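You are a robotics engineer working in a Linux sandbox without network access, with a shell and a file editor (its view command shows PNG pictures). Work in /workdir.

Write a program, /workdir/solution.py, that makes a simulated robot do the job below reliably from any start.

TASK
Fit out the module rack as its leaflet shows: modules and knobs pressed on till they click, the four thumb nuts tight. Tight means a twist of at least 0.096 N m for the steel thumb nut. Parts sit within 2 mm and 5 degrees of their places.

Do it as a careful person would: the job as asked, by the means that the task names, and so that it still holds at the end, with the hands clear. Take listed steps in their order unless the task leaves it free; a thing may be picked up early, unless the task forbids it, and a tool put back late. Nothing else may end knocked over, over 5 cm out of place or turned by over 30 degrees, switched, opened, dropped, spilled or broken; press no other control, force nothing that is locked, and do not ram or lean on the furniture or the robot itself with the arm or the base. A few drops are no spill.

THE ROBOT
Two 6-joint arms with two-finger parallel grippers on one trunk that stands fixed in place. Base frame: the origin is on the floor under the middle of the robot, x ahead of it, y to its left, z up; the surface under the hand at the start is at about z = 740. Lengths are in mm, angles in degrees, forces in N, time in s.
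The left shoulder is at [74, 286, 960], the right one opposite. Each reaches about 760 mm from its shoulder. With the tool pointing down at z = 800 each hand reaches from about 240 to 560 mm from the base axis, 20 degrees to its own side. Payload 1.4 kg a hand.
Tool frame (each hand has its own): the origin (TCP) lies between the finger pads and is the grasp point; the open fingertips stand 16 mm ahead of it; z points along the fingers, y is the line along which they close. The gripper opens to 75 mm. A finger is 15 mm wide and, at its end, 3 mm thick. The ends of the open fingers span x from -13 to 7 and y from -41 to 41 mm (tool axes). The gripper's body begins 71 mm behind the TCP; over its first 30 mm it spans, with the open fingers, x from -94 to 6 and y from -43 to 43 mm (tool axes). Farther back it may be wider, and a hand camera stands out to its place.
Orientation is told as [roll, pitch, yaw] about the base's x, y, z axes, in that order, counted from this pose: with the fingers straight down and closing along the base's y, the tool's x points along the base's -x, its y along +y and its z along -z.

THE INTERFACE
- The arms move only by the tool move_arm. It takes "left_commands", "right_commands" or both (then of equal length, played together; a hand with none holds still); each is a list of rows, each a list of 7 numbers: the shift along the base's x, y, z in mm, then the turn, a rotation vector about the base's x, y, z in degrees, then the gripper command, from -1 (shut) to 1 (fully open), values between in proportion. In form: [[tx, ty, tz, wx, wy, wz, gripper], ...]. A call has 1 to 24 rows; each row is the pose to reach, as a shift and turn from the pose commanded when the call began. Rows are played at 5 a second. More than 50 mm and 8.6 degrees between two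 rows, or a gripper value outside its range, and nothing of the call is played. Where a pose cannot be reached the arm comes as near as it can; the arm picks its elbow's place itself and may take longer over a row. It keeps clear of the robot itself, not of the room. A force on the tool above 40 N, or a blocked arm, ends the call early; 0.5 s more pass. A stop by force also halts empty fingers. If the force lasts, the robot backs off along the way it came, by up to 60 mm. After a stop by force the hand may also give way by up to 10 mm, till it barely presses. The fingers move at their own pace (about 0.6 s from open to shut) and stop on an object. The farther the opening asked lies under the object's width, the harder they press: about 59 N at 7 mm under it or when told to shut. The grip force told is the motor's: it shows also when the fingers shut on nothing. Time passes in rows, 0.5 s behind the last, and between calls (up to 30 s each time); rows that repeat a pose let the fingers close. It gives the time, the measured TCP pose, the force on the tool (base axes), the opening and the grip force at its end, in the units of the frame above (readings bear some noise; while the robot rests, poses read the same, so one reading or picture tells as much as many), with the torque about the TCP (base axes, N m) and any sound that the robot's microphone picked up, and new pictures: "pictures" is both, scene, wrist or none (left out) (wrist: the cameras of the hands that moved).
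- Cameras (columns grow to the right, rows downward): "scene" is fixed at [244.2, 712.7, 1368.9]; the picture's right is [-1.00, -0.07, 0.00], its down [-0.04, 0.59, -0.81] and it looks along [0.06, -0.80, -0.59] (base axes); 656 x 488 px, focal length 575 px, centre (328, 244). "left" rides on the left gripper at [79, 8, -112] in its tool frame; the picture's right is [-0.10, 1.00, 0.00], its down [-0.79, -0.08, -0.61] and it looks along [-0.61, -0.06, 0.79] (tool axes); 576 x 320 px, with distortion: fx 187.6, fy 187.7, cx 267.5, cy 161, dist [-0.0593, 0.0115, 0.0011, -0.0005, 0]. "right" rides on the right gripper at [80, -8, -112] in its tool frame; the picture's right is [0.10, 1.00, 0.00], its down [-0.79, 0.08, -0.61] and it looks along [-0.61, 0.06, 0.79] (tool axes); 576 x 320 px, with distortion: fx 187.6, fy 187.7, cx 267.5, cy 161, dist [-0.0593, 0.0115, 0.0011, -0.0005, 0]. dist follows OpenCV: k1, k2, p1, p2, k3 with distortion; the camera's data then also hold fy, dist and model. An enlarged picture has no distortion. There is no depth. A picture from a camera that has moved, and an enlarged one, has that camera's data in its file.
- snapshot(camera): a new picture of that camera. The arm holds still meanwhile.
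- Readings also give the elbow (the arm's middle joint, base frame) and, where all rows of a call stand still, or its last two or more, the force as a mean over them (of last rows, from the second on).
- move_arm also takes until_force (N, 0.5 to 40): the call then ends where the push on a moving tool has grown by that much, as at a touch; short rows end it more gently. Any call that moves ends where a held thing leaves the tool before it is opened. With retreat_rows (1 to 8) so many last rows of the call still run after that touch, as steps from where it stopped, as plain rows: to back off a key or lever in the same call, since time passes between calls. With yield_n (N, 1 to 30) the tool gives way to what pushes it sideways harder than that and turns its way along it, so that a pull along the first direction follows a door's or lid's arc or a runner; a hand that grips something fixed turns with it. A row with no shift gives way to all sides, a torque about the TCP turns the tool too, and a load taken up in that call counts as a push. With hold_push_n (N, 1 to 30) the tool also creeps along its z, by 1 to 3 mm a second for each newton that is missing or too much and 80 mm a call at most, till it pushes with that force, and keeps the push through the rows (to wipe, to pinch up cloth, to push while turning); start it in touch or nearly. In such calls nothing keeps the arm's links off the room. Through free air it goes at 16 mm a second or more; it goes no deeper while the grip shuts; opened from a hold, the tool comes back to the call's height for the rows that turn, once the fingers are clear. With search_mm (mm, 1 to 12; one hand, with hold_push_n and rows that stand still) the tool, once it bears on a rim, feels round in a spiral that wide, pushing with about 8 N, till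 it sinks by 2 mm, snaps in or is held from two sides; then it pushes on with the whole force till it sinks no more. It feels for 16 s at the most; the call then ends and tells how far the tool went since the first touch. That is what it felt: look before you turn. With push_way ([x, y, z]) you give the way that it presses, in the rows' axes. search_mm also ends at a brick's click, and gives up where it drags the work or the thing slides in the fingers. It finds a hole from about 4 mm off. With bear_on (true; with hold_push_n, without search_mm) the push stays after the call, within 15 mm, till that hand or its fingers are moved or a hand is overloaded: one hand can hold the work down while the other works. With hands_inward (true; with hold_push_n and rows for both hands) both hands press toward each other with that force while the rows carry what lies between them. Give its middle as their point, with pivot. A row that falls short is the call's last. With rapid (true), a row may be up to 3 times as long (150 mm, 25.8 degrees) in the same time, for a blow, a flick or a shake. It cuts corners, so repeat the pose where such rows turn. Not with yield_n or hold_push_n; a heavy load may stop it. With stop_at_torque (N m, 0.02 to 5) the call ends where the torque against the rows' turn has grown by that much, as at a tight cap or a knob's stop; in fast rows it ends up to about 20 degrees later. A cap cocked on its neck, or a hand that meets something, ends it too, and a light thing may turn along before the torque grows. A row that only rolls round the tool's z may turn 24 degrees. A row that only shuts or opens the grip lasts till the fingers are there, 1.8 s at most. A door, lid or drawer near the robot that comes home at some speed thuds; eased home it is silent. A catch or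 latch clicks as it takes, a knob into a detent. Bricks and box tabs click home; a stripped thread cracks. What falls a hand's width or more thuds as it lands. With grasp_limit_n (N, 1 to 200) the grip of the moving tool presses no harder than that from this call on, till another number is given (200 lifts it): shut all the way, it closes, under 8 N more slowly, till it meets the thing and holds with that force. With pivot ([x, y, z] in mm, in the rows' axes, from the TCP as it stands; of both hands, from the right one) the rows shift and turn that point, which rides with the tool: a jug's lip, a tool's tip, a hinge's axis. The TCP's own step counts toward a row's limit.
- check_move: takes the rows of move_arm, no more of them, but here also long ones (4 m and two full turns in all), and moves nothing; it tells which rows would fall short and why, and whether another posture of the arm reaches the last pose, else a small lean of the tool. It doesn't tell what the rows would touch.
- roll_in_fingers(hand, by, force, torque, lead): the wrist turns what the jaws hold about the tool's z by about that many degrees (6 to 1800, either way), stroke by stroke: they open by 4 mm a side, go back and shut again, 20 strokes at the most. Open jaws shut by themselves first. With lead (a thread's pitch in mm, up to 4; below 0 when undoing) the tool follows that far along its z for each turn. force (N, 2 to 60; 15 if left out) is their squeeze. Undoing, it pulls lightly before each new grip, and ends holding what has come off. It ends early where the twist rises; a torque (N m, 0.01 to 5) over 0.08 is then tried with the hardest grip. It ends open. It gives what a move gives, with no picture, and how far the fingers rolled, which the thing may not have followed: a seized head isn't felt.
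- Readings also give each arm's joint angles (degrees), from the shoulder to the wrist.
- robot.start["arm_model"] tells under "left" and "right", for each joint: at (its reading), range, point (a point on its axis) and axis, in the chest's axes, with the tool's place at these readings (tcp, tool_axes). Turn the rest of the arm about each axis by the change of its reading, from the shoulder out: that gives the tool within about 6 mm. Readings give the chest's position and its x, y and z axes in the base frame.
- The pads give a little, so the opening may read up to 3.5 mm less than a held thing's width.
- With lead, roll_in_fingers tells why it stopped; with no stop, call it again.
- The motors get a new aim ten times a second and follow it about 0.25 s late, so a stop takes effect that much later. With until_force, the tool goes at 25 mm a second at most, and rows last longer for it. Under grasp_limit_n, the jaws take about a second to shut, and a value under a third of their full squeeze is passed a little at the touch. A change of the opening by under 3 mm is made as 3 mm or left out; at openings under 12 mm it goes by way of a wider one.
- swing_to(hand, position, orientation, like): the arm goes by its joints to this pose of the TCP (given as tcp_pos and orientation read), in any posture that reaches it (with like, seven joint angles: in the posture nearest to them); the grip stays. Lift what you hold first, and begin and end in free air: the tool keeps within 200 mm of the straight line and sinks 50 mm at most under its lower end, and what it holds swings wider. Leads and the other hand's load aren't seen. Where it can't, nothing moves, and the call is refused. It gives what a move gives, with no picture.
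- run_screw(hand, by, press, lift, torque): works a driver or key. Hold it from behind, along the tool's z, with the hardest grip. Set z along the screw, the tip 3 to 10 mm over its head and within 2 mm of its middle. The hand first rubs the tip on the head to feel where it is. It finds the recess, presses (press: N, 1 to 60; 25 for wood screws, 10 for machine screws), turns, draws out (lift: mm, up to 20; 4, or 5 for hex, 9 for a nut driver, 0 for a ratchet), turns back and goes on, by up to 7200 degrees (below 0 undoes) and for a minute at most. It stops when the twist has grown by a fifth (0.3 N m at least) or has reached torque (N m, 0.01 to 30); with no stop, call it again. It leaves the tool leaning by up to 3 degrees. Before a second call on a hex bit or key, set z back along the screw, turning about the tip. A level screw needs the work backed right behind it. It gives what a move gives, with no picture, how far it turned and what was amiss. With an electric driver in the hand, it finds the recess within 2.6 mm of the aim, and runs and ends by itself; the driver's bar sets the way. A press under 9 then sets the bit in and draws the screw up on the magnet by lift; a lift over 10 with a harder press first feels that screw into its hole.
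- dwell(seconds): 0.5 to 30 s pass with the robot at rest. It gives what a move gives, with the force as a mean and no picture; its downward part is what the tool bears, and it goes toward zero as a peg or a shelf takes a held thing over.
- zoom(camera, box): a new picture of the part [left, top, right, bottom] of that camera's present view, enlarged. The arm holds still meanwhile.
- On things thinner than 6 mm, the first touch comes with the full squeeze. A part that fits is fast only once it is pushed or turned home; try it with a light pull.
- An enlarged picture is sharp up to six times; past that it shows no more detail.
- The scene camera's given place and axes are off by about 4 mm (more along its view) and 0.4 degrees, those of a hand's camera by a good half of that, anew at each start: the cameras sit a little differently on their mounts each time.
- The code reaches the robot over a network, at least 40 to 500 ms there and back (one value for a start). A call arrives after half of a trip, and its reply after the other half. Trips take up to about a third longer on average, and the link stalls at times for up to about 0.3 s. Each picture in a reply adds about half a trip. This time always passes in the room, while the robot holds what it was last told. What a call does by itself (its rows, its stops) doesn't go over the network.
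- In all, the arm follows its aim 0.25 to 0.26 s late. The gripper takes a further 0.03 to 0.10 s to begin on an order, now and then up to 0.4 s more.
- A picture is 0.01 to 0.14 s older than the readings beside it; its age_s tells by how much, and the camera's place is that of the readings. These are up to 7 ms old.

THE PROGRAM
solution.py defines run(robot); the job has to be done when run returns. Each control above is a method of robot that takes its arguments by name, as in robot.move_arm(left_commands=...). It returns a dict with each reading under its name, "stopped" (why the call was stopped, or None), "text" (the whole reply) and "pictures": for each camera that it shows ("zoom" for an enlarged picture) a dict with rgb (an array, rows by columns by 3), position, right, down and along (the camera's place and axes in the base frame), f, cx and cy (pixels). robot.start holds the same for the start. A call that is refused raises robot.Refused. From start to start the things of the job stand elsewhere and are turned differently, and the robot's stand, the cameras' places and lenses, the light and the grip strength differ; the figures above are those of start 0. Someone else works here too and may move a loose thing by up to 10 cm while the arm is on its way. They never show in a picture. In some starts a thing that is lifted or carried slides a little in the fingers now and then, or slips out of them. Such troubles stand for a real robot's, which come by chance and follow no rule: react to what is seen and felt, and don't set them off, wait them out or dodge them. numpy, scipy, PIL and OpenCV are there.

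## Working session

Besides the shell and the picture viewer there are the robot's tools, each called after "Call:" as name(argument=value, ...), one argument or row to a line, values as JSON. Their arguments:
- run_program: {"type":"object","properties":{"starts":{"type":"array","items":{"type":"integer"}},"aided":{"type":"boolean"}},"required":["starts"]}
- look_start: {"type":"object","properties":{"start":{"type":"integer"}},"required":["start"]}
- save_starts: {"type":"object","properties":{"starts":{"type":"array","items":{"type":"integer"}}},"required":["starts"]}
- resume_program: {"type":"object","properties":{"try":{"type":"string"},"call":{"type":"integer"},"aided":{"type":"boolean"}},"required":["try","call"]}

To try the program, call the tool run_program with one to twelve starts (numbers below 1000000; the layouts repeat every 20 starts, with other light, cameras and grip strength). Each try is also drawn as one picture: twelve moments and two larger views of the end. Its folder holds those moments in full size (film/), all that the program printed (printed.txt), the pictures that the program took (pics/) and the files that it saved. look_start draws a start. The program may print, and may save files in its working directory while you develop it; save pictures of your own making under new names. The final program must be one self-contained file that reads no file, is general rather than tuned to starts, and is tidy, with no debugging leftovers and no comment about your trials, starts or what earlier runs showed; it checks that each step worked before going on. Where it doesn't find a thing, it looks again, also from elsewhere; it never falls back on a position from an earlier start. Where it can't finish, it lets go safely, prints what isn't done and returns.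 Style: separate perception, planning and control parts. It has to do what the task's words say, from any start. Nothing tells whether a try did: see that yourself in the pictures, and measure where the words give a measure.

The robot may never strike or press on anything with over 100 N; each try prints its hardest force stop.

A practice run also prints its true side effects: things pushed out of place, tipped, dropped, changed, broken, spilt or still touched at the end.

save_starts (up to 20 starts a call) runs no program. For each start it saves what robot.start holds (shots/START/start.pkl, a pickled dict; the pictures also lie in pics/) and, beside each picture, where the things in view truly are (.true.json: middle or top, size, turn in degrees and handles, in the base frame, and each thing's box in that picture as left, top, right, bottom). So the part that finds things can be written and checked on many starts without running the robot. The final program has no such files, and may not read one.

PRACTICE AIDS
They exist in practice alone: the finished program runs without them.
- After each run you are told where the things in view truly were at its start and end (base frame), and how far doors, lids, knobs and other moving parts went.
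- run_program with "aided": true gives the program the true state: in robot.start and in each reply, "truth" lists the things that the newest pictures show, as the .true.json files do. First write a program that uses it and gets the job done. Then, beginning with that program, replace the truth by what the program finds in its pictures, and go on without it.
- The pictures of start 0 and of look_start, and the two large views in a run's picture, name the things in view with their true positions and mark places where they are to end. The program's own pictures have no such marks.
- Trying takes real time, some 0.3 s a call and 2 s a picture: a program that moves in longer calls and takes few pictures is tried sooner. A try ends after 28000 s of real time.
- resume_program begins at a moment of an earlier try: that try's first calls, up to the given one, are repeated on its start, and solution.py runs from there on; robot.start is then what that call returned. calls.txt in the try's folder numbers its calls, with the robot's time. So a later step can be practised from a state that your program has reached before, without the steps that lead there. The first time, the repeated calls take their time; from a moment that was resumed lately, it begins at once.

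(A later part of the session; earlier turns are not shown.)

```bash
cd /workdir; cat src/p5_terrain.py
```

```text
# ======================================================================================================
# Planning: free room, ways and viewpoints
# ======================================================================================================

STAND_FRONT, STAND_TOP = 160.0, 858.0


def stand_shape():
    """The robot's platform and the feet of its arms, in the base frame."""
    shape = Shape().box((0, STAND_FRONT), (-436, 436), (TABLE_Z, STAND_TOP), "dark")
    for hand in HANDS:
        shape.cylinder(*arm_base(hand)[:2], 62, (TABLE_Z, 1020), "dark")
    return shape.done()


def bench_shape():
    """Room left to the other things on the bench, in the frame of the site: leaflets, shirts, walls and boxes."""
    shape = Shape().block((150, 450, -700, 300, -10), (310, 450, -700, 300, 270), "any")
    shape.box((-245, 160), (-700, -355), (-10, 32), "any").box((-240, -100), (357, 700), (-10, 42), "any")
    shape.box((-600, 450), (-850, -650), (-10, 900), "any").box((350, 600), (-700, 800), (-10, 900), "any")
    return shape.box((-100, 70), (372, 700), (-10, 57), "any").box((70, 450), (355, 700), (-10, 68), "any").done(200)


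STAND, BENCH = stand_shape(), bench_shape()
FINGER_POINTS = np.vstack([finger_blocks(Shape(), 0, [1], slice(3, 6)).done().surface(4.0),
                           finger_blocks(Shape(), 0, [1], slice(0, 4)).done().surface(7.0)])
BODY_POINTS = np.vstack([Shape().box((-98, 10), (-47, 47), (-95, -67), "dark").done().surface(12.0),
                         Shape().cylinder(-44, 0, 34, (-200, -100), "dark").done().surface(25.0),
                         Shape().box((-10, 70), (-10, 14), (-130, -112), "dark").done().surface(12.0)])
CAMERA_POINTS = Shape().box((-14, 14), (-14, 14), (-25, 3), "dark").done().surface(9.0)


def raised(T, height):
    """A tool's pose so much higher. Near the stand, of which the robot keeps its hands clear, the way up slants off it."""
    return shifted(T, height * (EZ + np.clip((STAND_FRONT + 40 - T[0, 3]) / 40, 0, 0.7) * EX))


def hand_points(mount, opening):
    """Points on the outside of a hand, in its tool frame; the body and the camera are given some reserve."""
    finger = FINGER_POINTS + opening / 2 * EY
    return np.vstack([finger, finger * [1, -1, 1], BODY_POINTS, carry(mount, CAMERA_POINTS)])


class Terrain:
    """A map of heights. What lies above it can be reached from straight overhead."""

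    CELL, CORNER, CELLS = 2.0, np.array([0.0, -700.0]), np.array([500, 700])
    MARGINS = (1.0, 2.5, 4.5, 7.0, 10.0)
    reliefs = {}            # for each shape: the pose at which it was last mapped, the cells, and its heights there

    def __init__(self, solids, unknown_base=BOARD_Z):
        self.unknown_base = unknown_base        # up to this height the ground may bear something unknown
        self.height = np.full(self.CELLS, TABLE_Z, np.float32)
        for shape, T in solids:
            cells, heights = self.relief(shape, T)
            self.height[cells] = np.maximum(self.height[cells], heights)
        self.grown = []
        for margin in self.MARGINS:
            offsets = np.arange(-5, 6) * self.CELL
            disc = np.hypot(offsets, offsets[:, None]) <= margin + self.CELL / 2
            self.grown.append(cv2.dilate(self.height, disc.astype(np.uint8)))

    def relief(self, shape, T):
        outline, known = carry(T, shape.skin), self.reliefs.get(shape)
        if known is None or np.abs(carry(known[0], shape.skin) - outline).max() > 0.2 + shape.radius / 250:
            low, high = self.cells(outline.min(0) - self.CELL), self.cells(outline.max(0) + self.CELL)
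            cells, sky = np.s_[low[0]:high[0] + 1, low[1]:high[1] + 1], carry(T, shape.middle) + 1e6 * EZ
            ground = self.CORNER + (np.mgrid[cells].reshape(2, -1).T + 0.5) * self.CELL
            rays = unit(np.c_[ground, np.full(len(ground), BOARD_Z)] - sky)
            heights = [sky[2] + some[:, 2] * shape.hits(carry(inverse(T), sky), some @ T[:3, :3])[0]
                       for some in np.array_split(rays, 1 + len(rays) // 5000)]
            known = self.reliefs[shape] = T, cells, np.concatenate(heights).reshape(self.height[cells].shape)
        return known[1:]

    def cells(self, points):
        index = np.clip(((points[..., :2] - self.CORNER) / self.CELL).astype(int), 0, self.CELLS - 1)
        return index[..., 0], index[..., 1]

    def at(self, points):
        return self.height[self.cells(points)]

    def room(self, poses, points):
        """For each pose of a body given by points: the widest margin that it keeps sideways, 0 if it collides."""
        room = np.zeros(len(poses))
        for first in range(0, len(poses), 400):
            placed = carry_all(poses[first:first + 400], points)
            (i, j), z = self.cells(placed), placed[..., 2]
            body, point = np.nonzero(self.grown[-1][i, j] >= z)
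            i, j, z, kept = i[body, point], j[body, point], z[body, point], room[first:first + 400]
            kept[:] = self.MARGINS[-1]
            for narrower, grown in reversed(list(zip((0, *self.MARGINS), self.grown))):
                kept[body[grown[i, j] >= z]] = narrower
        return room

    def overlap(self, poses, points):
        """A cost for each pose of a body that grows with how much of it comes near anything, or runs into it."""
        placed = carry_all(poses, points)
        cells, z = self.cells(placed), placed[..., 2]
        return sum(weight * np.sqrt((grown[cells] >= z).mean(1)) for weight, grown in zip((100, 20, 8, 3), self.grown))

    def lift_needed(self, poses, points):
        """How far each pose lies too low for travel, which passes over any loose thing, known or not."""
        placed = carry_all(poses, points)
        ground = self.grown[-1][self.cells(placed)]
        return (np.maximum(ground, np.clip(ground, BOARD_Z, self.unknown_base) + 70) + 15 - placed[..., 2]).max(1)

    def hides(self, eyes, targets):
        """Whether something stands between each eye and its target."""
        rays = eyes - targets
        ways = [targets + np.minimum(rise / np.maximum(rays[:, 2:], 1.0), 1) * rays for rise in (14, 24, 36, 48, 58, 68, 85, 97)]
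        return np.any([self.at(points) >= points[:, 2] for points in ways], axis=0)

    def sight(self, eyes, targets):
        """How well each target is seen from its eye, from 0 to 1: near, steep and unhidden is best."""
        rays = eyes - targets
        range_, slant = np.linalg.norm(rays, axis=1), rays[:, 0] / np.maximum(rays[:, 2], 1.0)
        clear = (targets[:, 0] + (STAND_TOP - targets[:, 2]) * slant > STAND_FRONT + 20) & ~self.hides(eyes, targets)
        return clear * np.clip(rays[:, 2] / range_ / 0.6, 0, 1) ** 2 / (1 + (range_ / 330) ** 4)

    def shown(self, picture, targets):
        """How well a picture shows each target."""
        pixels, depth = picture.project(targets)
        beside_hand = cast(picture.eye, unit(targets - picture.eye), [picture.hand])[1] < 0
        return self.sight(picture.eye, targets) * (picture.holds(pixels, 10) & (depth > 0) & beside_hand)


def terrain_of(world, but=(), extra=()):
    held = [thing for thing in world.things if thing.parent in HANDS]
    solids = [(STAND, np.eye(4)), *world.solids([*but, *held]), *extra]
    astray = any(module.fallen and not module.sure for module in world.modules.values())
    return Terrain(solids + ([(BENCH, world.site)] if world.rack.found else []), BOARD_Z + 65 * astray)


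HIGH_POSTURE = np.array([0, 0, 76]) * DEG
PARKED = np.array([42, -25, 15, 84, 0, 0]) * DEG


def joint_steps(hand, waypoints, pace=1.0):
    """Cuts a way through joint space into steps that each fit in one row."""
    path = []
    for a, b in zip(waypoints, waypoints[1:]):
        twists = np.array([jacobian(hand, a + share * (b - a)) @ (b - a) for share in (0, 0.5, 1)])
        count = max(np.linalg.norm(twists[:, :3], axis=1).max() / 32,
                    np.linalg.norm(twists[:, 3:], axis=1).max() / (6 * DEG))
        path += list(np.linspace(a, b, int(np.ceil(count / pace)) + 1)[1:])
    return path


def plan_way(errors, terrain, start, goal, points):
    """Readings that lead from start to goal, raising the hand on the way as far as it has to."""
    ways = []
    for share in (0, 0.15, 0.3, 0.5, 0.75, 1):
        a, b = start.copy(), goal.copy()
        for q in (a, b):
            q[1:4] += share * (HIGH_POSTURE - q[1:4])
        path = joint_steps(errors.hand, [start, a, b, goal])
        knots = np.array([start, *path])
        samples = np.vstack([knots, (knots[1:] + knots[:-1]) / 2])
        tools = np.array([errors.tool(q, 0.0) for q in samples])
        low, ends = terrain.lift_needed(tools, points), [0, len(path)]
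        away = np.linalg.norm(tools[:, None, :2, 3] - tools[ends, :2, 3], axis=2)
        ways.append((np.maximum(low - np.maximum(low[ends] + 2 - 0.4 * away, 0).max(1), 0).sum(), path))
        if ways[-1][0] == 0:
            break
    return min(ways, key=lambda way: way[0])[1]


LOOKING_WIDTH = 24.0                                           # the opening at which the fingers hide least
SURVEY_WINDOW = np.array([[-0.74, -0.84], [0.74, -0.03]])      # what a survey picture covers, in tangents of angles
CLOSE_WINDOW = np.array([[-0.9, -0.7], [0.9, -0.15]])          # where a thing may lie for a close look
WIDE_WINDOW = np.array([[-1.1, -0.78], [1.1, 0.15]])           # where the rack may lie in a whole picture


class Viewpoints:
    """A random choice of poses that a hand can take, with its camera in a box."""

    def __init__(self, world, terrain, hand, low, high, count):
        uniform, mount = world.rng.uniform, world.mount(hand)
        eyes = uniform(low, high, (count, 3))
        heading = np.arctan2(*(eyes - arm_base(hand))[:, 1::-1].T)
        axes = tool_axes(heading + uniform(-105, 105, count) * DEG, uniform(-35, 35, count) * DEG)
        poses = poses_of(eyes - axes @ mount[:3, 3], axes)
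        joints = world.errors[hand].rough_joints(poses)
        poses = poses[(joint_room(joints) > 3 * DEG) & (joints[:, 0] * SIDE[hand] > -76 * DEG)]
        self.poses = poses[terrain.lift_needed(poses, hand_points(mount, 40)[::7]) < -5]
        self.joints = world.errors[hand].rough_joints(self.poses)
        self.nearness = np.exp(-np.abs(self.joints - world.joints[hand]).max(1) / 8)
        self.hand, self.terrain, self.cameras = hand, terrain, self.poses @ mount
        self.eyes = self.cameras[:, :3, 3]

    def worth(self, targets, window):
        """How well each pose (rows) shows each target (columns) within a window of its picture."""
        local = (targets - self.eyes[:, None]) @ self.cameras[:, :3, :3]
        flat = local[..., :2] / np.maximum(local[..., 2:], 1.0)
        i, j = np.nonzero(((flat > window[0]) & (flat < window[1])).all(-1))
        worth = np.zeros(flat.shape[:2])
        worth[i, j] = self.terrain.sight(self.eyes[i], targets[j])
        return worth
```

```bash
cd /workdir; cat src/p6_plan.py
```

```text
# ======================================================================================================
# Planning: grasps and transfers
# ======================================================================================================

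# Where a part belongs: on which thing, its pose there, and how far above that pose the two first meet.
Seat = namedtuple("Seat", "base local entry")
# A way to pinch a thing, in its frame: the line of closing is y of axes; the fingertips stay short of the faces.
Pinch = namedtuple("Pinch", "centre axes width cost faces")
# held is the thing's pose in the tool frame; centre is the point of the thing that lies between the pads.
Grasp = namedtuple("Grasp", "cost hand tool held centre width opening")
Rest = namedtuple("Rest", "turn settled cost")
# A grasp, and the pose to which it brings the thing: its seat if final, else a place on the board.
Move = namedtuple("Move", "cost grasp target final")

STEEPEST = np.cos(56 * DEG)         # the fingers never point farther from straight down
ROOM_COST = np.array([np.inf, 6.0, 3.0, 1.2, 0.3, 0.0])         # for no room, and for each margin of the terrain
ROUGH = 11                                                      # a rough check takes one in so many points
RELEASE = {True: 9.0, False: 18.0}                              # how far the fingers open at a seat, and elsewhere
HOVER = 26.0                                                    # from so high over a grasp the last look is taken
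HANDY_X = 350.0                                                 # so far ahead the hands can lean in most ways
STROKE_OPENING = 2 * RADIUS["nut"] + 12


def seat_of(world, thing, colour):
    if thing.kind == "module":
        return Seat(world.rack, pose((0, SLOT_Y[colour], SEAT_Z)), 52.0)
    if thing.kind == "nut":
        return Seat(world.rack, pose((HOLE_X, SLOT_Y[colour], SEAT_Z + PANEL_Z)), STUD_TOP - SEAT_Z - PANEL_Z)
    return Seat(world.modules[colour], pose((SHAFT_X[thing.kind], 0, KNOB_Z)), SHAFT_TOP - KNOB_Z)


def pinches(thing):
    if thing.kind == "module":
        handle = np.array([HANDLE_X, 0, PANEL_Z + 10])
        return [*(Pinch(handle, rots(2, k * np.pi / 2), (25.8, 7.8)[k % 2], 2.0 * (k % 2), [(-EZ, 8.7)]) for k in range(4)),
                *(Pinch(np.array([29, y, PANEL_Z / 2]), rots(0, k * np.pi / 2), PANEL_Z, 2 + abs(y) / 8, [])
                  for k in (-1, 1) for y in (-17, -8, 8, 17))]
    radius, height = RADIUS[thing.kind], HEIGHT[thing.kind]
    middle, off = (8.2, 2.5) if thing.kind == "nut" else (height / 2, 4.2)
    return [*(Pinch(z * EZ, np.eye(3), 2 * radius, cost, [(-EZ, z), (EZ, height - z), (EX, radius), (-EX, radius)])
              for z, cost in ((middle, 0.0), (middle - off, 2.0), (middle + off, 2.0))),
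            *(Pinch(height / 2 * EZ, rots(0, k * np.pi / 2), height, 3.0, []) for k in (-1, 1))]


def spares(thing):
    """By how much the fingers may open beyond a pinch; over a module they stay narrower than its panel."""
    return (16, 9) if thing.round else (13, 9)


def rests(thing):
    """The ways to set a thing down: its turn as the fingers open, the turn to which it settles, and the cost."""
    if thing.kind == "module":
        return [Rest(R, R, 0.0) for R in rots(0, np.array([0, 1, -1]) * LYING_MODULE)]
    leaning = [(0, 0), (180, 180)] + [(k * a, k * b) for k in (-1, 1) for a, b in ((20, 0), (90, 90), (104, 90))]
    return [Rest(rots(1, a * DEG), rots(1, b * DEG), 1.0 * (a != b)) for a, b in leaning]


def pinched_turns(thing, T, pinch, step):
    """How a thing may be turned once the pads have squared it up, and by how much they turn it."""
    if not thing.round:
        return T[None, :3, :3], np.zeros(1)
    across = unit(np.cross(EZ, T[:3, 2]) + 1e-3 * np.cross(T[:3, 2], EX))
    level = np.c_[np.cross(across, T[:3, 2]), across, T[:3, 2]]
    spins = np.arange(0, 360, step) if pinch.faces else [0]
    spin, askew = (a.ravel() * DEG for a in np.meshgrid(spins, np.arange(-15, 16, step)))
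    return level @ rots(2, spin) @ rots(0, askew), np.abs(askew)


def grasp_choices(thing, T, pinch, spare, floor, step=15):
    """Tool poses that pinch a thing which rests at T, its poses in the tool, the costs, and a number for each way to hold it."""
    turns, askew = pinched_turns(thing, T, pinch, step)
    grips = pinch.axes @ tool_axes(0.0, np.arange(0, 360, step / 2) * DEG)
    axes = turns[:, None] @ grips
    i, j = np.nonzero((axes[..., 2, 2] < -STEEPEST) & (np.abs(axes[..., 2, 1]) < 0.62) & (askew[:, None] * 11 < spare - 5))
    axes, grips, centre = axes[i, j], grips[j], carry(T, pinch.centre)
    overshoot = np.full(len(axes), 11.0)           # how far the fingertips reach past the centre
    for normal, distance in [(-axes[:, 2], centre[2] - floor + 0.5), *((n @ grips, d) for n, d in pinch.faces)]:
        free = distance - 1.2 - np.abs(normal[:, :2]) @ [FINGERTIP_HALF, pinch.width / 2 + 2.5]
        overshoot = np.where(normal[:, 2] > STEEPEST, np.minimum(overshoot, free / np.maximum(normal[:, 2], 0.1)), overshoot)
    pads = np.c_[np.full(len(axes), GRIP_POINT[0]), 0 * overshoot, FINGERTIP_Z - overshoot]
    tools = poses_of(centre - np.einsum("nij,nj->ni", axes, pads), axes)
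    held = poses_of(pads - pinch.centre @ grips, grips.transpose(0, 2, 1))
    costs = pinch.cost + (askew[i] / (12 * DEG)) ** 2 + 16 * axes[:, 2, 1] ** 2 + 0.6 * np.maximum(4 - overshoot, 0) ** 1.5
    return tools, held, np.where(overshoot > 0, costs, np.inf), j


def effort(world, hand, tools, lift):
    """What it costs an arm to come down on each of some tool poses: a stretched arm is a shaky one."""
    q, above = (world.errors[hand].rough_joints(shifted(tools, height * EZ)) for height in (0, lift))
    room = np.minimum(joint_room(q), joint_room(above)) / DEG
    cost = (np.maximum(12 - room, 0) / 6) ** 2 + (np.maximum(-q[..., 2] / DEG - 10, 0) / 25) ** 2
    return np.where(room > 2, cost, np.inf)


def leaning(tools, scale):
    """What it costs to tilt the hand away from the tilt at which its camera sees best."""
    return ((np.arcsin(-tools[..., 2, 0]) / DEG - 8) / scale) ** 2


def repeating(tools, thing):
    """What it costs to try a thing again with the hand much as it was when that failed."""
    return sum(5 * np.exp(-(((tools - tool) / [1, 1, 1, 40]) ** 2).sum((1, 2))) for tool in thing.misses)


def unseen(world, terrain, hand, tools, thing):
    """What it costs if the hand's camera does not see a thing as the hand comes down on it."""
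    return 4.0 * terrain.hides(carry_all(tools, world.mount(hand)[None, :3, 3])[:, 0] + HOVER * EZ, world.middle(thing))


def crowded(costs, world, terrain, hand, tools, opening, stride=1):
    """Adds to the costs of some tool poses what it costs the hand to come near other things or the robot's stand."""
    mount, possible = world.mount(hand), np.isfinite(costs)
    room = terrain.room(tools[possible], hand_points(mount, opening)[::stride])
    bulk = carry_all(tools[possible], np.vstack([BODY_POINTS[::9], carry(mount, CAMERA_POINTS[::3])])[::min(stride, 4)])
    from_stand = np.maximum(bulk[..., 0] - STAND_FRONT, bulk[..., 2] - STAND_TOP).min(1)
    costs = costs.copy()
    costs[possible] += ROOM_COST[np.searchsorted((0, *Terrain.MARGINS), room)] + (np.maximum(32 - from_stand, 0) / 10) ** 2
    return costs


def upright(T):
    return T[2, 2] > np.cos(8 * DEG)


def leaders(costs, groups, count):
    """The numbers of the few cheapest entries of each group."""
    order = np.lexsort((costs, groups))
    rank = np.arange(len(order)) - np.searchsorted(groups[order], groups[order])
    return order[(rank < count) & np.isfinite(costs[order])]


class Planner:
    """Plans how one part gets to its seat, by way of places on the board where one grasp will not do."""

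    MOVE_COST = 5.0

    def __init__(self, world, thing, seat, hand, but=(), keep_clear=()):
        self.world, self.thing, self.seat, self.hand = world, thing, seat, hand
        self.terrain, self.rests = terrain_of(world, [thing, *but]), rests(thing)
        self.ground = terrain_of(world, [thing, *but], keep_clear) if keep_clear else self.terrain
        self.alone, self.grasps, self.free_places, self.onward = (
            functools.lru_cache(None)(method) for method in (self.alone, self.grasps, self.free_places, self.onward))

    def alone(self, *up):
        """A pose in free air in which the given direction of the thing points up, and the terrain of the thing alone."""
        T = pose((400, 0, 1000), turn_onto(np.array(up), EZ))
        return T, Terrain([(self.thing.shape, T)])

    def suited(self, grasps, turn):
        """Those grasps in which the thing can be taken up or set down when it is turned so; all, if no turn is given."""
        if turn is None:
            return grasps
        ups = [grasp.held[:3, :3] @ turn[2] for grasp in grasps]
        grasps = [grasp for grasp, up in zip(grasps, ups) if up[2] < -STEEPEST and abs(up[1]) < 0.1]
        if self.thing.round:
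            return grasps
        (T, own), mount = self.alone(*turn[2].round(3)), self.world.mounts[self.hand]
        return [grasp for grasp in grasps if own.room(T @ inverse(grasp.held)[None], hand_points(mount, grasp.opening))]

    def grasps(self, hand):
        """For each way to hold the thing, the hand's best grasp on it where it lies."""
        found = self.search_grasps(hand, 15)
        if self.thing.round and (not found or found[0].cost > 6):
            found = self.search_grasps(hand, 7.5)
        return found if self.thing.round else self.suited(found, self.world.pose(self.thing)[:3, :3])

    def search_grasps(self, hand, step):
        world, thing, found = self.world, self.thing, []
        floors = np.unique(world.floor(world.middle(thing) + level_shifts(20, 20)))
        for pinch, spare, floor in itertools.product(pinches(thing), spares(thing), floors):
            tools, held, costs, ways = grasp_choices(thing, world.pose(thing), pinch, spare, floor, step)
            costs += effort(world, hand, tools, HOVER) + leaning(tools, 35) + repeating(tools, thing)
            costs += unseen(world, self.terrain, hand, tools, thing) + 1.5 * (spare < 10) + 0.7 * (hand != self.hand)
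            opening = pinch.width + spare
            landed = shifted(tools, np.abs(tools[:, 2, 1:2]) * spare / 2 * EZ)      # a low fingertip may touch the floor
            best = leaders(costs, ways, 8 if found and found[0].cost < 1.5 else len(costs))
            best = best[leaders(crowded(costs[best], world, self.terrain, hand, landed[best], opening, ROUGH), ways[best], 90 / step)]
            costs = crowded(costs[best], world, self.terrain, hand, landed[best], opening)
            found += [Grasp(costs[k], hand, tools[best[k]], held[best[k]], pinch.centre, pinch.width, opening)
                      for k in leaders(costs, ways[best], 1)]
            found.sort(key=lambda grasp: grasp.cost)
        return found

    def plain_grasps(self, hand, turn):
        """Some grasps on the thing wherever it rests on the board, turned so."""
        T, spare, found = resting(self.thing.shape, turn, np.zeros(3), 0.0), spares(self.thing)[0], []
        for pinch in pinches(self.thing)[:1 if self.thing.round else None]:
            tools, _, costs, _ = grasp_choices(self.thing, T, pinch, spare, 0.0)
            found += [Grasp(cost, hand, tool, inverse(tool) @ T, pinch.centre, pinch.width, pinch.width + spare)
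                      for cost, tool in zip(costs, tools) if cost < pinch.cost + 1.0]
        return self.suited([found[k] for k in self.world.rng.permutation(len(found))[:90]], turn)

    def free_places(self, k):
        """The places at which the thing may be set down in its k-th way, and their costs."""
        targets, costs = self.draw_places(self.rests[k].turn)
        return targets, costs + self.rests[k].cost

    def draw_places(self, turn):
        """Random poses on the board in which the thing, turned so, has room; and their costs."""
        world, shape, terrain, uniform = self.world, self.thing.shape, self.ground, self.world.rng.uniform
        T = resting(shape, turn, np.zeros(3), 0.0)
        outline = np.unique(np.round(carry(T, shape.skin)[:, :2] / 5), axis=0) * 5
        footprint = np.c_[outline, np.full(len(outline), 2.0)]
        spots = carry(world.pose(world.board), uniform(-1, 1, (1000 if self.thing.round else 12000, 3)) * [*BOARD_HALF, 0])
        frames = poses_of(spots, rots(2, uniform(0, 2 * np.pi, len(spots))))
        support = footprint * [[2.2, 2.2, 1], [0.6, 0.8, 1]][not self.thing.round]
        frames = frames[(world.floor(carry_all(frames, support[::ROUGH // 2])) == BOARD_Z).all(1)]
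        frames = frames[terrain.room(frames, footprint[::ROUGH]) >= 7]
        frames = frames[terrain.room(frames, footprint) >= 7][:250]
        tight = sum(terrain.room(frames, footprint + spare * unit(footprint * [1, 1, 0])) < 10 for spare in (0, 10, 22))
        far = np.linalg.norm(frames[:, :2, 3] - world.pose(world.rack)[:2, 3], axis=1)
        return frames @ T, 0.8 * tight + far / 300

    def goals(self, stops):
        """Where the next move may lead with so many stops to make: turn, poses, and the cost from there on."""
        if stops == 0:
            spins = np.arange(0, 360, 15) * DEG if self.thing.round else np.zeros(1)
            yield np.eye(3), self.world.pose(self.seat.base) @ self.seat.local @ poses_of(0.0, rots(2, spins)), 0 * spins
        for k, rest in enumerate(self.rests) if stops else ():
            if upright(rest.settled) == (stops == 1) and rest.settled[2, 2] > -0.5:
                targets, costs = self.free_places(k)
                yield rest.turn, targets, costs + self.MOVE_COST + self.onward(k, stops - 1)

    def onward(self, k, stops):
        """The cost of the way to the seat, with so many more stops, from each free place of the k-th kind."""
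        rest, targets = self.rests[k], self.free_places(k)[0]
        starts = targets @ inverse(resting(self.thing.shape, rest.turn, np.zeros(3), 0.0))
        starts = starts @ resting(self.thing.shape, rest.settled, np.zeros(3), 0.0)
        best, stride = np.full(len(starts), np.inf), ROUGH if self.thing.round else 1
        for hand in HANDS:
            plain = self.plain_grasps(hand, rest.settled)
            for turn, targets, costs in self.goals(stops):
                grasps = self.suited(plain, turn)
                if grasps and len(targets) and len(starts):
                    ahead = self.holding(grasps, targets, costs[:, None], stops == 0, ROUGH if stops else stride).min(0)
                    ahead += [grasp.cost for grasp in grasps]
                    best = np.minimum(best, self.holding(grasps, starts, ahead, False, stride).min(1))
        return best

    def holding(self, grasps, targets, costs, final, stride=1):
        """Adds to some costs what it takes to hold the thing at each target (rows) in each grasp (columns)."""
        world, hand = self.world, grasps[0].hand
        tools = targets[:, None] @ np.linalg.inv([grasp.held for grasp in grasps])
        costs = costs + leaning(tools, 15 if final else 35) + effort(world, hand, tools, self.seat.entry + 14 if final else HOVER)
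        if final and self.thing.kind == "nut":
            turned = targets[:, None] @ pose(R=rots(2, -75 * DEG)) @ np.linalg.inv(targets[:, None]) @ tools
            costs += np.minimum(effort(world, hand, turned, 0), 4)
        widths = np.array([grasp.width for grasp in grasps])
        for width in np.unique(widths):
            same = widths == width
            costs[:, same] = crowded(costs[:, same], world, self.terrain, hand, tools[:, same], width + RELEASE[final], stride)
        return costs

    def best_move(self, choices, goals, final):
        """The cheapest move to any of the goals, with a grasp out of one of the lists."""
        moves, start = [], self.world.pose(self.thing)[:3, 3]
        for turn, targets, costs in goals:
            for grasps in filter(None, (self.suited(grasps, turn)[:40] for grasps in choices)):
                costs_ = (costs + np.linalg.norm(targets[:, :3, 3] - start, axis=1) / 250)[:, None] + [g.cost for g in grasps]
                rough = self.holding(grasps, targets, costs_, final, ROUGH)
                for g, grasp in enumerate(grasps):
                    best = np.argsort(rough[:, g])[:6]
                    exact = self.holding([grasp], targets[best], costs_[best, g:g + 1], final)[:, 0]
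                    moves += [Move(cost, grasp, targets[t], final) for cost, t in zip(exact, best) if np.isfinite(cost)]
        return min(moves, key=lambda move: move.cost, default=None)

    def next_move(self):
        """The first move of the best way to the seat; its cost is that of the whole way."""
        choices, best = [self.grasps(hand) for hand in HANDS], None
        for stops in range(0 if upright(self.world.pose(self.thing)) else 1, 4) if any(choices) else ():
            if best is None or best.cost > (stops + 1.5) * self.MOVE_COST + 3 * stops:
                move = self.best_move(choices, self.goals(stops), stops == 0)
                best = move if move and (best is None or move.cost < best.cost) else best
        return best

    def aside(self, grasps=None):
        """The best move to any free place, with one of the given grasps or of all."""
        goals = ((rest.turn, *self.free_places(k), 4 * (1 - rest.settled[2, 2])) for k, rest in enumerate(self.rests))
        return self.best_move([grasps] if grasps else [self.grasps(hand) for hand in HANDS],
                              ((turn, targets, costs + lying) for turn, targets, costs, lying in goals), False)

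    def as_taken(self, grasp, turn):
        """The best move that lets a held thing go just over a free place, leaning as it did when it was taken up.

        A module is righted as far as the hand can manage.
        """
        up = turn[2] if self.thing.round else max((rest.turn[2] for rest in self.rests), key=lambda up: up @ turn[2])
        righting, goals = rotvec(turn_onto(up, turn[2])), []
        for share in (0,) if self.thing.round else (0, 0.25, 0.5, 0.75, 1):
            targets, costs = self.draw_places(turn @ rot(share * righting))
            costs += np.abs(targets[:, 0, 3] - HANDY_X) / 50 + (1 - share) * np.linalg.norm(righting) / (5 * DEG)
            goals.append((None, shifted(targets, 4 * EZ), costs))
        return self.best_move([[grasp]], goals, False)


def finger_reach(points, margin):
    """For points in the frames of some tools: how far out each finger meets them, if it is larger by a margin."""
    x, y, z = np.moveaxis(points, -1, 0)
    between = (x > np.interp(z, FINGER[:, 4], FINGER[:, 0]) - margin) & (x < FINGER[-1, 1] + margin)
    return np.where(between & (z < FINGERTIP_Z + 1.5 * margin), [-y, y], -99.0)


class Snatching:
    """Searches grips of any lean, which hold a thing by friction alone, just as it lies."""

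    def __init__(self, world, thing, hand):
        self.world, self.thing, self.hand, self.terrain = world, thing, hand, terrain_of(world)
        self.skin = carry(world.pose(thing), thing.shape.surface(2.0 if thing.round else 4.0))

    def overlap(self, tools, opening, stride=1):
        return self.terrain.overlap(tools, hand_points(self.world.mount(self.hand), opening)[::stride])

    def first_guesses(self, count=12000):
        world, shape, uniform = self.world, self.thing.shape, self.world.rng.uniform
        heading, spin = uniform(-np.pi, np.pi, (2, count))
        axes = rots(2, heading) @ rots(1, np.arccos(uniform(0.45, 1, count))) @ rots(2, spin) @ TOOL_DOWN
        anchors = shape.middle + uniform(-1, 1, (count, 3)) * np.minimum(0.3 * (shape.high - shape.low), 30)
        tools = poses_of(carry(world.pose(self.thing), anchors) - axes @ GRIP_POINT, axes)
        tools = tools[np.isfinite(effort(world, self.hand, tools, HOVER))]
        return tools[np.argsort(self.overlap(tools, 30 if self.thing.round else 70, ROUGH))[:500]]

    def rated(self, tools):
        """The grasps that come of closing the fingers at some tool poses, each after its cost with all overlap counted."""
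        world, thing, into_thing = self.world, self.thing, inverse(self.world.pose(self.thing))
        points = (self.skin - tools[:, None, :3, 3]) @ tools[:, :3, :3]
        inner, reach, outer = (finger_reach(points, margin) for margin in (-2.5, 0.0, 2.0))
        weights = np.exp((reach - reach.max(2, keepdims=True)) / 0.7)
        contacts = (weights[..., None] * points).sum(2) / weights.sum(2)[..., None]
        widths, centres = reach.max(2).sum(0), contacts.mean(0)
        openings = 4 * np.ceil((outer.max(2) + [centres[:, 1], -centres[:, 1]]).max(0) / 2) + 8
        middles = np.einsum("nij,nj->ni", tools[:, :3, :3], centres) + tools[:, :3, 3]
        tools = shifted(tools, centres[:, 1:2] * tools[:, :3, 1])
        brink = np.minimum(widths - inner.max(2).sum(0), 8)         # how much of the width only the pads' rims hold
        slant = np.linalg.norm((contacts[1] - contacts[0])[:, ::2], axis=1) / np.maximum(widths, 1)
        arm = np.linalg.norm((middles - world.middle(thing))[:, :2], axis=1)
        costs = effort(world, self.hand, tools, HOVER) + repeating(tools, thing) + brink ** 2 / 2 + (slant / 0.3) ** 2
        costs += (arm / 15) ** 2 + (unseen(world, self.terrain, self.hand, tools, thing) if thing.round else 0.0)
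        rated = []
        for opening in np.unique(openings[openings <= 75]):
            some = np.flatnonzero((openings == opening) & (widths > 6) & np.isfinite(costs))
            rated += [(costs[k] + overlap, Grasp(costs[k], self.hand, tools[k], inverse(into_thing @ tools[k]),
                                                 carry(into_thing, middles[k]), widths[k], opening))
                      for k, overlap in zip(some, self.overlap(tools[some], opening))]
        return rated

    def grasps(self):
        """Improves the first guesses by ever smaller random changes."""
        found, tools = [], self.first_guesses()
        for scale in np.geomspace(3, 0.6, 12):
            found = sorted(found + self.rated(tools), key=lambda rated: rated[0])[:30] if len(tools) else found
            tools = np.array([nudged(grasp.tool, scale * self.world.rng.normal(0, np.repeat([0.8, 2 * DEG], 3)))
                              for _, grasp in found for _ in range(12)])
        return [grasp._replace(cost=crowded(np.array([grasp.cost]), self.world, self.terrain, self.hand, grasp.tool[None],
                                            grasp.opening)[0]) for _, grasp in found]


def plan_snatch(world, thing, rival=np.inf):
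    """The best grip by friction alone on a thing, if it is clearly better than a pinch of the given cost."""
    limit = rival - (6 if thing.round else 11)
    grasps = [grasp for hand in HANDS for grasp in Snatching(world, thing, hand).grasps()] if limit > 0 else []
    return min((grasp for grasp in grasps if grasp.cost < limit), key=lambda grasp: grasp.cost, default=None)


def plan_clearing(world, thing, seat, hand):
    """A loose neighbour that keeps a thing from its way to the seat."""
    def gap(other):
        return np.linalg.norm(carry(world.pose(other), other.shape.skin[::5]) - world.middle(thing), axis=1).min()

    neighbours = sorted((other for other in world.parts if other.loose and other is not thing and gap(other) < 150), key=gap)
    for count in range(1, min(len(neighbours), 4) + 1):
        if Planner(world, thing, seat, hand, but=neighbours[:count]).next_move():
            return neighbours[count - 1]
    return None


def tools_round(hand, point, pads, tilt):
    """Tool poses that put a point of the tool on a point of the room, turning clockwise from one to the next."""
    radial = np.arctan2(*(point - arm_base(hand))[1::-1])
    axes = tool_axes(radial + np.arange(105, -106, -15) * DEG, tilt)
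    return poses_of(point - axes @ pads, axes)


def plan_strokes(world, nut, seat):
    """The hand, and its tool poses round a seated nut in the sense of tightening, that give the longest easy stroke."""
    terrain, point, options = terrain_of(world, [nut]), carry(world.pose(seat.base) @ seat.local, 9.5 * EZ), []
    for hand, tilt in itertools.product(HANDS, np.arange(8, 48, 6) * DEG):
        tools = tools_round(hand, point, GRIP_POINT, tilt)
        costs = crowded(effort(world, hand, tools, 22) + leaning(tools, 25), world, terrain, hand, tools, STROKE_OPENING)
        for first, last in itertools.combinations(range(len(tools)), 2):
            options.append((last - first - 1.5 * costs[first:last + 1].max(), hand, tools[first:last + 1]))
    worth, hand, tools = max(options, key=lambda option: option[0])
    return (hand, tools) if np.isfinite(worth) else None


def plan_push(world, thing, point):
    """The hand, and the tool pose in which its shut fingertips stand on a point of a thing."""
    terrain, options = terrain_of(world, [thing]), []
    for hand, tilt in itertools.product(HANDS, np.arange(0, 54, 6) * DEG):
        tools = tools_round(hand, point, FINGERTIP_Z * EZ, tilt)
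        costs = crowded(effort(world, hand, tools, 15) + leaning(tools, 15), world, terrain, hand, tools, 0.0)
        options.append((costs.min(), hand, tools[costs.argmin()]))
    cost, hand, tool = min(options, key=lambda option: option[0])
    return (hand, tool) if np.isfinite(cost) else None
```

```bash
cd /workdir; tail -25 runs/032_start223/trace.txt | cut -c1-260; echo; awk -F'[][]' '$2>=555 && $2<=640' runs/032_start233/trace.txt | grep -v "verdict\|NOPLAN" | cut -c1-190 | head -80
```

```text
[21]     see l f348 cam [ 0.6  0.   0.  -0.   0.1  0. ] R0.75 B0.37
[23]   find_rack True 0.69 [432.1  73.8 749.2] cpu 0.21
[23]     see l f188 cam [-0.1  0.1 -0.  -0.1 -0.1  0.2] R0.72 B0.69
[24]     see l f346 cam [ 0.2  0.2 -0.  -0.   0.  -0. ] R0.74 B0.71
[28]   find_rack True 0.69 [399.5  40.3 730. ] cpu 0.22
[28]     see r f188 cam [-0.  -0.3  0.1  0.2 -0.  -0.2] R0.70 B0.53
[29]     see r f349 cam [ 1.  -0.2  0.4  0.   0.1  0. ] R0.73 B0.63
[31]   find_rack True 0.63 [431.6  73.  752.6] cpu 0.22
[31]     see r f188 cam [-0.5 -0.8 -0.5  0.2 -0.1  0.1] R0.67 B0.60
[32]     see r f347 cam [ 0.6 -0.3 -0.1  0.   0.1 -0. ] R0.71 B0.61
[34]   find_rack True 0.71 [433.1  74.4 751.4] cpu 0.20
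[34]     see r f188 cam [ 0.4 -1.2 -1.2  0.3  0.1 -0. ] R0.70 B0.72
[35]     see r f347 cam [-0.7 -0.2  0.3  0.  -0.1 -0.1] R0.74 B0.78
[37]   find_rack True 0.67 [431.1  73.8 750.2] cpu 0.19
[37]     see r f188 cam [ 0.6 -0.2  0.1 -0.   0.   0. ] R0.67 B0.49
[38]     see r f348 cam [-0.1  0.  -0.1 -0.  -0.   0. ] R0.78 B0.42
[38] PREPARED 71.20 cpu 12.12 [432.1  73.4 750.1]
[40]     see r f350 cam [-1.2 -0.1  0.1  0.1  0.1 -0.1] R0.76 B0.62
[40]     verdict [  27. -276.   30.] 35 n1 red module a88 0.59 0.20
[40]     verdict [ -13. -173.   30.] 35 n1 yellow module a1 0.71 0.13
[40]     verdict [-95. 191.  30.] 35 n1 green module a87 0.22 0.02
[42]     ! {'left hand out of reach, approached as far as the arm can': "row 8 (row 8: the arm would meet the robot's body; short by 4.0 mm and 1.0 degrees)"}
[42] PRINT Setback: the left arm stopped: row 8 (row 8: the arm would meet the robot's body; short by 4.0 mm and 1.0 degrees).
[44] PRINT Not done: module (red), module (blue), module (yellow), module (green), nut (red), nut (blue), nut (yellow), nut (green), large (red), large (blue), large (yellow), large (green), small (red), small (blue), small (yellow), small (green).
[44] END 87.20 cpu 14.65

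[556]    go [ 0.2  0.5 -0.5  0.   0.   0.3]
[557]     see r f736 cam [-1.1  1.8 -0.3 -0.   0.1  0.2] R0.52 rm0.87 bm0.79 ym0.71 gm0.78 tn0.64 tn0.74 tn0.75 rsk0.77
[557]    height 0.24
[558]    go [-2.5  0.8 -0.9 -0.2  0.3  0.4]
[559]    go [ 1.4 -0.   2.2  0.4 -0.4 -0.1]
[559]    TIGHT True
[560]     see r f927 cam [ 0.2  0.   0.6  0.1 -0.1  0.1] R0.65 bm0.83 ym0.66 gm0.71 tn0.62 tn0.69 rsk0.80
[560]    height -0.02
[561]     ! {'stopped': 'stopped in row 8 (right hand): the torque grew by the amount asked; the commanded pose is now the measured one'}
[562]    fingers F[0.9 0.5 0.8] Mz -0.05 op 30.2 moved [ 0.1  0.  -0. ]
[566]    go [-0.1 -0.4 -0.9 -0.1  0.   0.1]
[567]     see r f737 cam [ 1.  -1.5 -0.1 -0.  -0.  -0.2] R0.47 rm0.85 bm0.80 ym0.70 gm0.78 tn0.66 tn0.74 tn0.73 rsk0.78
[567]    height 0.30
[568]    go [ 0.9  1.   0.4  0.3 -0.5  0.1]
[568]    TIGHT True
[569]     see r f927 cam [ 0.1 -0.3  0.1  0.   0.   0. ] R0.59 bm0.83 ym0.67 gm0.71 tn0.62 tn0.65 rsk0.82
[569]    height -0.01
[569] FIT nut yellow True 1344.10 cpu 6.54
[570]  PLAN thumb nut via cost 40.6/25.2 right w18/34 yaw7 tilt17 roll37 -> [-125.  -82.    9.] a90 yaw115 tilt15 roll0 cpu 1
[570]  SNATCH thumb nut 25.21 right cost 3.93 w20/32 yaw32 tilt35 roll22
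[573]     see r f517 cam [ 0.1 -0.   0.  -0.  -0.   0. ] ym0.04 gm0.09 tn0.15
[573] PRINT Setback: the thumb nut is not as it was last seen.
[575]     see r f716 cam [-0.4 -0.4  0.5  0.2 -0.1  0.1] R0.79 ym0.78 gm0.78
[575]  examined thumb nut [115.3 -36.5  -1. ] a90 0.79
[575]  SNATCH thumb nut right cost 9.22 w20/32 yaw32 tilt34 roll22
[577]     see r f518 cam [ 0.1 -0.   0.  -0.  -0.   0. ] R0.04 ym0.01 gm0.04 tn0.22
[577] PRINT Setback: the thumb nut is not as it was last seen.
[579]     see r f667 cam [-0.7 -0.6  0.7  0.1 -0.   0.1] R0.84 B0.85 gm0.82
[579]  examined thumb nut [115.6 -36.5  -1. ] a90 0.86
[579]  SNATCH thumb nut right cost 14.61 w20/32 yaw36 tilt36 roll30
[581]     see r f514 cam [-1.3  0.2  0.8  0.1  0.  -0.1] R0.74 ym0.77 gm0.78 tn0.81
[582]    go [-1.4  0.6 -1.2 -0.1  0.3  0. ]
[583]     see r f726 cam [-0.2  0.3  0.2 -0.  -0.  -0. ] R0.74
[584]    go [-0.8  1.8 -0.3  0.  -0.1  0.3]
[585]    dip [-0.9 -0.5  0.7  0.  -0.1  0.1] F[-6.2 -1.8  2. ] Mz -0.04 op 32.2
[586]    fingers F[-7.6 -0.9  2.4] Mz -0.03 op 17.9 moved [0.8 0.5 0.2]
[587]     see r f738 cam [-0.1 -0.1  0.7 -0.  -0.1 -0. ] R0.77 held [ 0.3 -0.3  0.6 -0.   0.   0.1]
[587]     find_held 0.00 [-1.2 -1.2  0.   0.   0.   0. ]
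[588]     ! {'stopped': 'stopped in row 11 (right hand): the held thing left the tool; the commanded pose is now the measured one'}
[588] PRINT Setback: the right arm stopped: stopped in row 11 (right hand): the held thing left the tool; the commanded pose is now the measured one.
[592]     see r f350 cam [-1.3 -1.4 -0.4 -0.1 -0.3  0.1] R0.81 B0.82 gm0.84 blk0.83 ylk0.82
[594]     see r f350 cam [ 0.4  1.4 -0.2  0.   0.2  0.1] R0.79 B0.84 ym0.84 gm0.78 tn0.69 blk0.83 ylk0.79 glk0.83
[596]     see r f350 cam [ 0.1 -0.7 -0.1  0.1 -0.   0.1] R0.81 B0.84 rm0.79 bm0.74 ym0.74 gm0.80 tn0.77 tn0.80 tn0.77 rlk0.71 rsk0.82 ysk0.81
[598]     see r f350 cam [-0.1  0.7 -0.4 -0.   0.   0. ] R0.77 B0.83 tn0.79 blk0.82 ylk0.77 glk0.76 bsk0.37
[600]     see r f350 cam [ 0.1 -0.9 -0.   0.1 -0.   0.1] R0.87 B0.85 rlk0.71 gsk0.78
[602]     see r f350 cam [ 0.   0.6 -0.1 -0.1  0.   0.1] R0.79 B0.84 rm0.80 bm0.77 ym0.80 gm0.76 tn0.78 tn0.75 tn0.76 tn0.75 rlk0.72 blk0.83 rsk0.83 ysk0.83
[604]     see r f350 cam [-0.  -0.3  0.1  0.1 -0.1  0.1] B0.84 ylk0.78 glk0.60
[606]     see r f350 cam [-0.5  0.1 -0.2  0.2 -0.1  0.1] R0.87 B0.85 rm0.87 rlk0.79 gsk0.67
[608]     see r f350 cam [ 0.8 -0.7 -0.   0.1 -0.1 -0. ] R0.60 B0.84 rm0.73 bm0.71 ym0.70 tn0.69 tn0.77 tn0.79 blk0.78 rsk0.14 bsk0.60 ysk0.68
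[610]     see r f350 cam [-0.4  0.1  0.4 -0.1 -0.1  0.2] R0.80 B0.85 rm0.85 bm0.78 ym0.79 gm0.79 tn0.79 tn0.78 tn0.75 rsk0.80 ysk0.82
[610] SEARCHED 1 1441.80 cpu 10.03
[612]     see r f665 cam [-1.2 -0.8  0.3 -0.   0.  -0.1] B0.86 ym0.81 gm0.83
[614]     see r f677 cam [-1.1  0.3  0.4 -0.1 -0.  -0. ] bm0.62 ym0.78 gm0.82
[614]  examined thumb nut [141.7 -26.9  -3.7] a180 0.71
[614]  SNATCH thumb nut None
[614] PRINT Setback: no hand can bring the thumb nut to its place.
[619]     see l f350 cam [-0.8 -0.7  0.3  0.1 -0.1 -0. ] R0.78 B0.85 rm0.80 bm0.78
[621]     see l f350 cam [ 0.3 -0.4 -0.2 -0.1 -0.1 -0.1] B0.83 rlk0.69
[624]     see l f350 cam [ 0.9  0.1 -0.2  0.1 -0.2  0.1] B0.84
[624] SEARCHED 1 1492.10 cpu 11.84
[628]     see r f676 cam [ 0.4  0.8  0.3  0.  -0.1 -0. ] B0.83
[628]  examined thumb nut REFUTED [  94.6 -314.4   -1.1]
[630]     see r f350 cam [ 0.4  0.3  0.1  0.  -0.1  0. ] B0.84
[632]     see r f350 cam [ 0.8 -0.5 -0.5  0.  -0.1  0.1] R0.67 B0.85 bm0.76 ym0.74 gm0.79
[632] SEARCHED 1 1527.80 cpu 10.68
[634]     see r f680 cam [-1.8 -1.6  0.2 -0.   0.  -0. ] R0.71 B0.85 ym0.80 gm0.79
[639]     see l f693 cam [-0.1  0.3  0.5 -0.  -0.2  0. ] rm0.82 bm0.82 ym0.83 gm0.79
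[639]  examined thumb nut [141.7 -26.   -3.7] a180 0.80
[639]  SNATCH thumb nut None
[639] PRINT Setback: no hand can bring the thumb nut to its place.
[639] SEARCHED 1 1547.40 cpu 10.10
```

```bash
cd /workdir; cat tmp/dev.py | head -150
```

```text
# ---- development harness ----
import pickle, time, traceback, builtins
np.set_printoptions(precision=1, suppress=True, linewidth=200)
D6 = np.array([1, 1, 1, 57.3, 57.3, 57.3])
SPY = []; JOB = []
def log(*a):
    with open('trace.txt', 'a') as f: builtins.print('[%d]' % (len(SPY[0].log) - 1), *[('%.2f' % x if isinstance(x, (float, np.floating)) else x) for x in a], file=f)
class Abort(BaseException): pass
LIMITS = dict(setbacks=14, clock=4500)
def print(*a):
    log('PRINT', *a); builtins.print('[%d]' % (len(SPY[0].log) - 1), *a); LIMITS['setbacks'] -= 1
class Spy:
    def __init__(s, robot):
        s._r = robot; s.start = robot.start; s.Refused = robot.Refused; s.log = [('start', {}, s.strip(robot.start), None)]; SPY[:] = [s]; s.clock = 0
    def strip(s, r):
        d = {k: v for k, v in r.items() if k not in ('pictures', 'text')}
        d['pictures'] = {c: {k: v for k, v in p.items() if k != 'rgb'} for c, p in r.get('pictures', {}).items()}
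        return d
    def __getattr__(s, name):
        def call(**kw):
            if LIMITS['setbacks'] < 0 or s.clock > LIMITS['clock']: raise Abort()
            r = getattr(s._r, name)(**kw); s.log.append((name, kw, s.strip(r), {})); s.clock = r.get('clock', s.clock)
            if name != 'zoom' and name != 'snapshot' and extras(r): log('    !', extras(r))
            return r
        return call
    def save(s): pickle.dump(s.log, open('log.pkl', 'wb'))
def extras(r):
    usual = ('tcp_pos','orientation','contact_force','moment','opening','grip_force','joint angles','elbow','chest','clock','text','truth','pictures','allow a turn','mean force','stops so far','stopped in row')
    return {k: v for k, v in r.items() if v is not None and not any(u in k for u in usual)}
def status(arm):
    r = arm.reply; h = arm.hand
    return f"F{np.array(r[h+'_contact_force'])} Mz {r[h+'_moment'][2]} op {r[h+'_opening']}"
def overlay(world, p, name):
    solids = world.solids() + [p.hand]; E = Edges(p, solids, range(len(solids))).search(3)
    im = np.ascontiguousarray(np.clip(p.image[:, :, ::-1] * 1.3, 0, 255).astype(np.uint8)); miss, w, _ = E.compare([T for _, T in solids], 1.0)
    for px, ww in zip(E.pixels, w): cv2.circle(im, tuple(int(v) for v in np.round(px * 16)), 14, (0, 255, 0) if ww > .4 else (255, 0, 255), -1, cv2.LINE_AA, 4)
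    cv2.imwrite(name, im, [cv2.IMWRITE_JPEG_QUALITY, 85])
def short(t): return ''.join(w[0] for w in str(t).split()) if t.kind not in ('rack','board') else t.kind[0].upper()
def inrack(world, p): return carry(inverse(world.pose(world.rack)), p)
def tilt_of(T): return 'a%.0f' % (np.arccos(np.clip(T[2, 2], -1, 1)) / DEG)
def hpose(T): return 'yaw%.0f tilt%.0f roll%.0f' % (np.arctan2(-T[0, 1], T[1, 1]) / DEG, np.arcsin(-T[2, 0]) / DEG, np.arcsin(T[2, 1]) / DEG)
def dump(world):
    for t in world.parts:
        if t.found: log('PART', str(t).replace(' ', '_'), inrack(world, world.middle(t)), tilt_of(world.pose(t)), t.score, 'sure' * t.sure, 'fitted' * t.fitted)
def wrap(cls, name, after=None, before=None):
    old = getattr(cls, name) if cls else globals()[name]
    def new(*a, **k):
        t0 = time.process_time(); m = before(*a, **k) if before else None
        r = old(*a, **k)
        if after: after(r, m, time.process_time() - t0, *a, **k)
        return r
    setattr(cls, name, new) if cls else globals().__setitem__(name, new)
def _saw(sc, m, cpu, w, picture, hand, opening):
    held = w.held(hand)
    log('    see', hand[0], 'f%.0f' % picture.f, 'cam', twist_to(m[0], picture.T) * D6, ' '.join(short(t) + '%.2f' % v for t, v in sc.items()), *(['held', twist_to(m[1], held.local) * D6] if held else []))
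    overlay(w, picture, 'o%04d.jpg' % (len(SPY[0].log) - 1))
wrap(World, 'observe', _saw, lambda w, p, h, o: (w.camera(h), w.held(h).local if w.held(h) else None))
wrap(Verdict, '__init__', lambda r, m, cpu, v, w, things, place, pics, span, *a: v.score and log('    verdict', inrack(w, place).round(), span, 'n%d' % len(v.views), v.thing, tilt_of(v.fit.T), v.score, v.lead, *(["cpu", cpu] if cpu > 3 else [])))
wrap(None, 'find_rack', lambda r, m, cpu, w, p, near=None: log('  find_rack', near is not None, *([r.score, r.T[:3, 3]] if r else []), 'cpu', cpu))
wrap(None, 'leaning_fits', lambda r, m, cpu, w, t, *a: r and log('    leaning', r[0].score, inrack(w, carry(r[0].T, t.shape.middle)).round(), r[0].T[2, :3]))
wrap(None, 'find_held', lambda r, m, cpu, w, t, p: log('    find_held', *([r.score, twist_to(w.pose(t), r.T) * D6] if r else [])))
wrap(Scout, 'prepare', lambda r, m, cpu, s, scene: log('PREPARED', SPY[0].clock, 'cpu', cpu, s.world.site[:3, 3]))
wrap(Scout, 'search', lambda r, m, cpu, s, wanted, *a: (log('SEARCHED', len(wanted), SPY[0].clock, 'cpu', cpu), len(wanted) > 4 and dump(s.world)))
wrap(Scout, 'examine', lambda r, m, cpu, s, t: log(' examined', t, *([inrack(s.world, s.world.middle(t)), tilt_of(s.world.pose(t)), t.score] if t.found else ['REFUTED', m])), lambda s, t: inrack(s.world, s.world.middle(t)))
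def _plan(mv, m, cpu, p, *a):
    if mv is None: return log(' NOPLAN', p.thing)
    log(' PLAN', p.thing, 'final' if mv.final else 'via', 'cost %.1f/%.1f' % (mv.cost, mv.grasp.cost), mv.grasp.hand, 'w%.0f/%.0f' % (mv.grasp.width, mv.grasp.opening), hpose(mv.grasp.tool), '->', inrack(p.world, mv.target[:3, 3]).round(), tilt_of(mv.target), hpose(mv.target @ inverse(mv.grasp.held)), 'cpu %.0f' % cpu)
wrap(Planner, 'next_move', _plan); wrap(Planner, 'aside', _plan); wrap(Planner, 'as_taken', _plan)
wrap(None, 'plan_snatch', lambda g, m, cpu, w, t, *a: (g or cpu > 0.2) and log(' SNATCH', t, *a, *([g.hand, 'cost', g.cost, 'w%.0f/%.0f' % (g.width, g.opening), hpose(g.tool)] if g else [None])))
wrap(None, 'plan_strokes', lambda r, m, cpu, *a: log(' STROKES', *([r[0], len(r[1]), hpose(r[1][0]), hpose(r[1][-1])] if r else [None])))
wrap(Arm, 'go', lambda r, m, cpu, arm, T, *a, **k: log('   go', twist_to(T, arm.pose) * D6))
wrap(Arm, 'dip', lambda r, m, cpu, arm, T, rise, depth: log('   dip', twist_to(T, arm.pose) * D6, *(['gap', MOUNT[0].gap()] if MOUNT else []), status(arm)))
wrap(Arm, 'press', lambda r, m, cpu, arm, T, point, *force: log('   press', force, twist_to(T, arm.pose) * D6, *(['gap', MOUNT[0].gap()] if MOUNT else []), status(arm)))
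wrap(Arm, 'work_fingers', lambda r, m, cpu, arm, *a: log('   fingers', status(arm), 'moved', (arm.pose - m)[:3, 3]), lambda arm, *a: arm.pose)
wrap(Arm, 'follow', lambda r, m, cpu, arm, path, wait=0, free=True, **k: k.get('rapid') and not free and log('   stroke', status(arm), 'lag', twist_to(arm.errors.tool(path[-1], 0.), arm.pose) * D6))
wrap(Finisher, 'height', lambda r, m, cpu, f, arm, t, *a: log('   height', r))
wrap(Tightening, 'pull_tight', lambda r, m, cpu, t: log('   TIGHT', r))
wrap(World, 'felt', lambda r, m, cpu, w, t, b, gap: log('   felt', gap))
MOUNT = []
wrap(Mounting, 'carry_out', lambda r, m, cpu, mo: (MOUNT.clear(), log(' MOUNTED', mo.thing, r, SPY[0].clock)), lambda mo: MOUNT.__setitem__(slice(None), [mo]))
wrap(Handler, 'pick', lambda r, m, cpu, h, t, g: log(' PICKED', t, twist_to(g.held, t.local) * D6, SPY[0].clock), lambda *a: MOUNT.clear())
wrap(Handler, 'set_down', lambda r, m, cpu, h, arm, t, T: log(' SET', t, SPY[0].clock), lambda *a: MOUNT.clear())
wrap(Job, 'fit', lambda r, m, cpu, j, *item: (log('FIT', *item, r, SPY[0].clock, 'cpu', cpu), SPY[0].save()))
_run = run
def run(robot):
    spy = Spy(robot)
    try: _run(spy)
    except Abort: log('ABORT'); builtins.print('ABORT')
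    except Exception: log(traceback.format_exc()); builtins.print(traceback.format_exc())
    finally: spy.save(); log('END', spy.clock, 'cpu', time.process_time())
```

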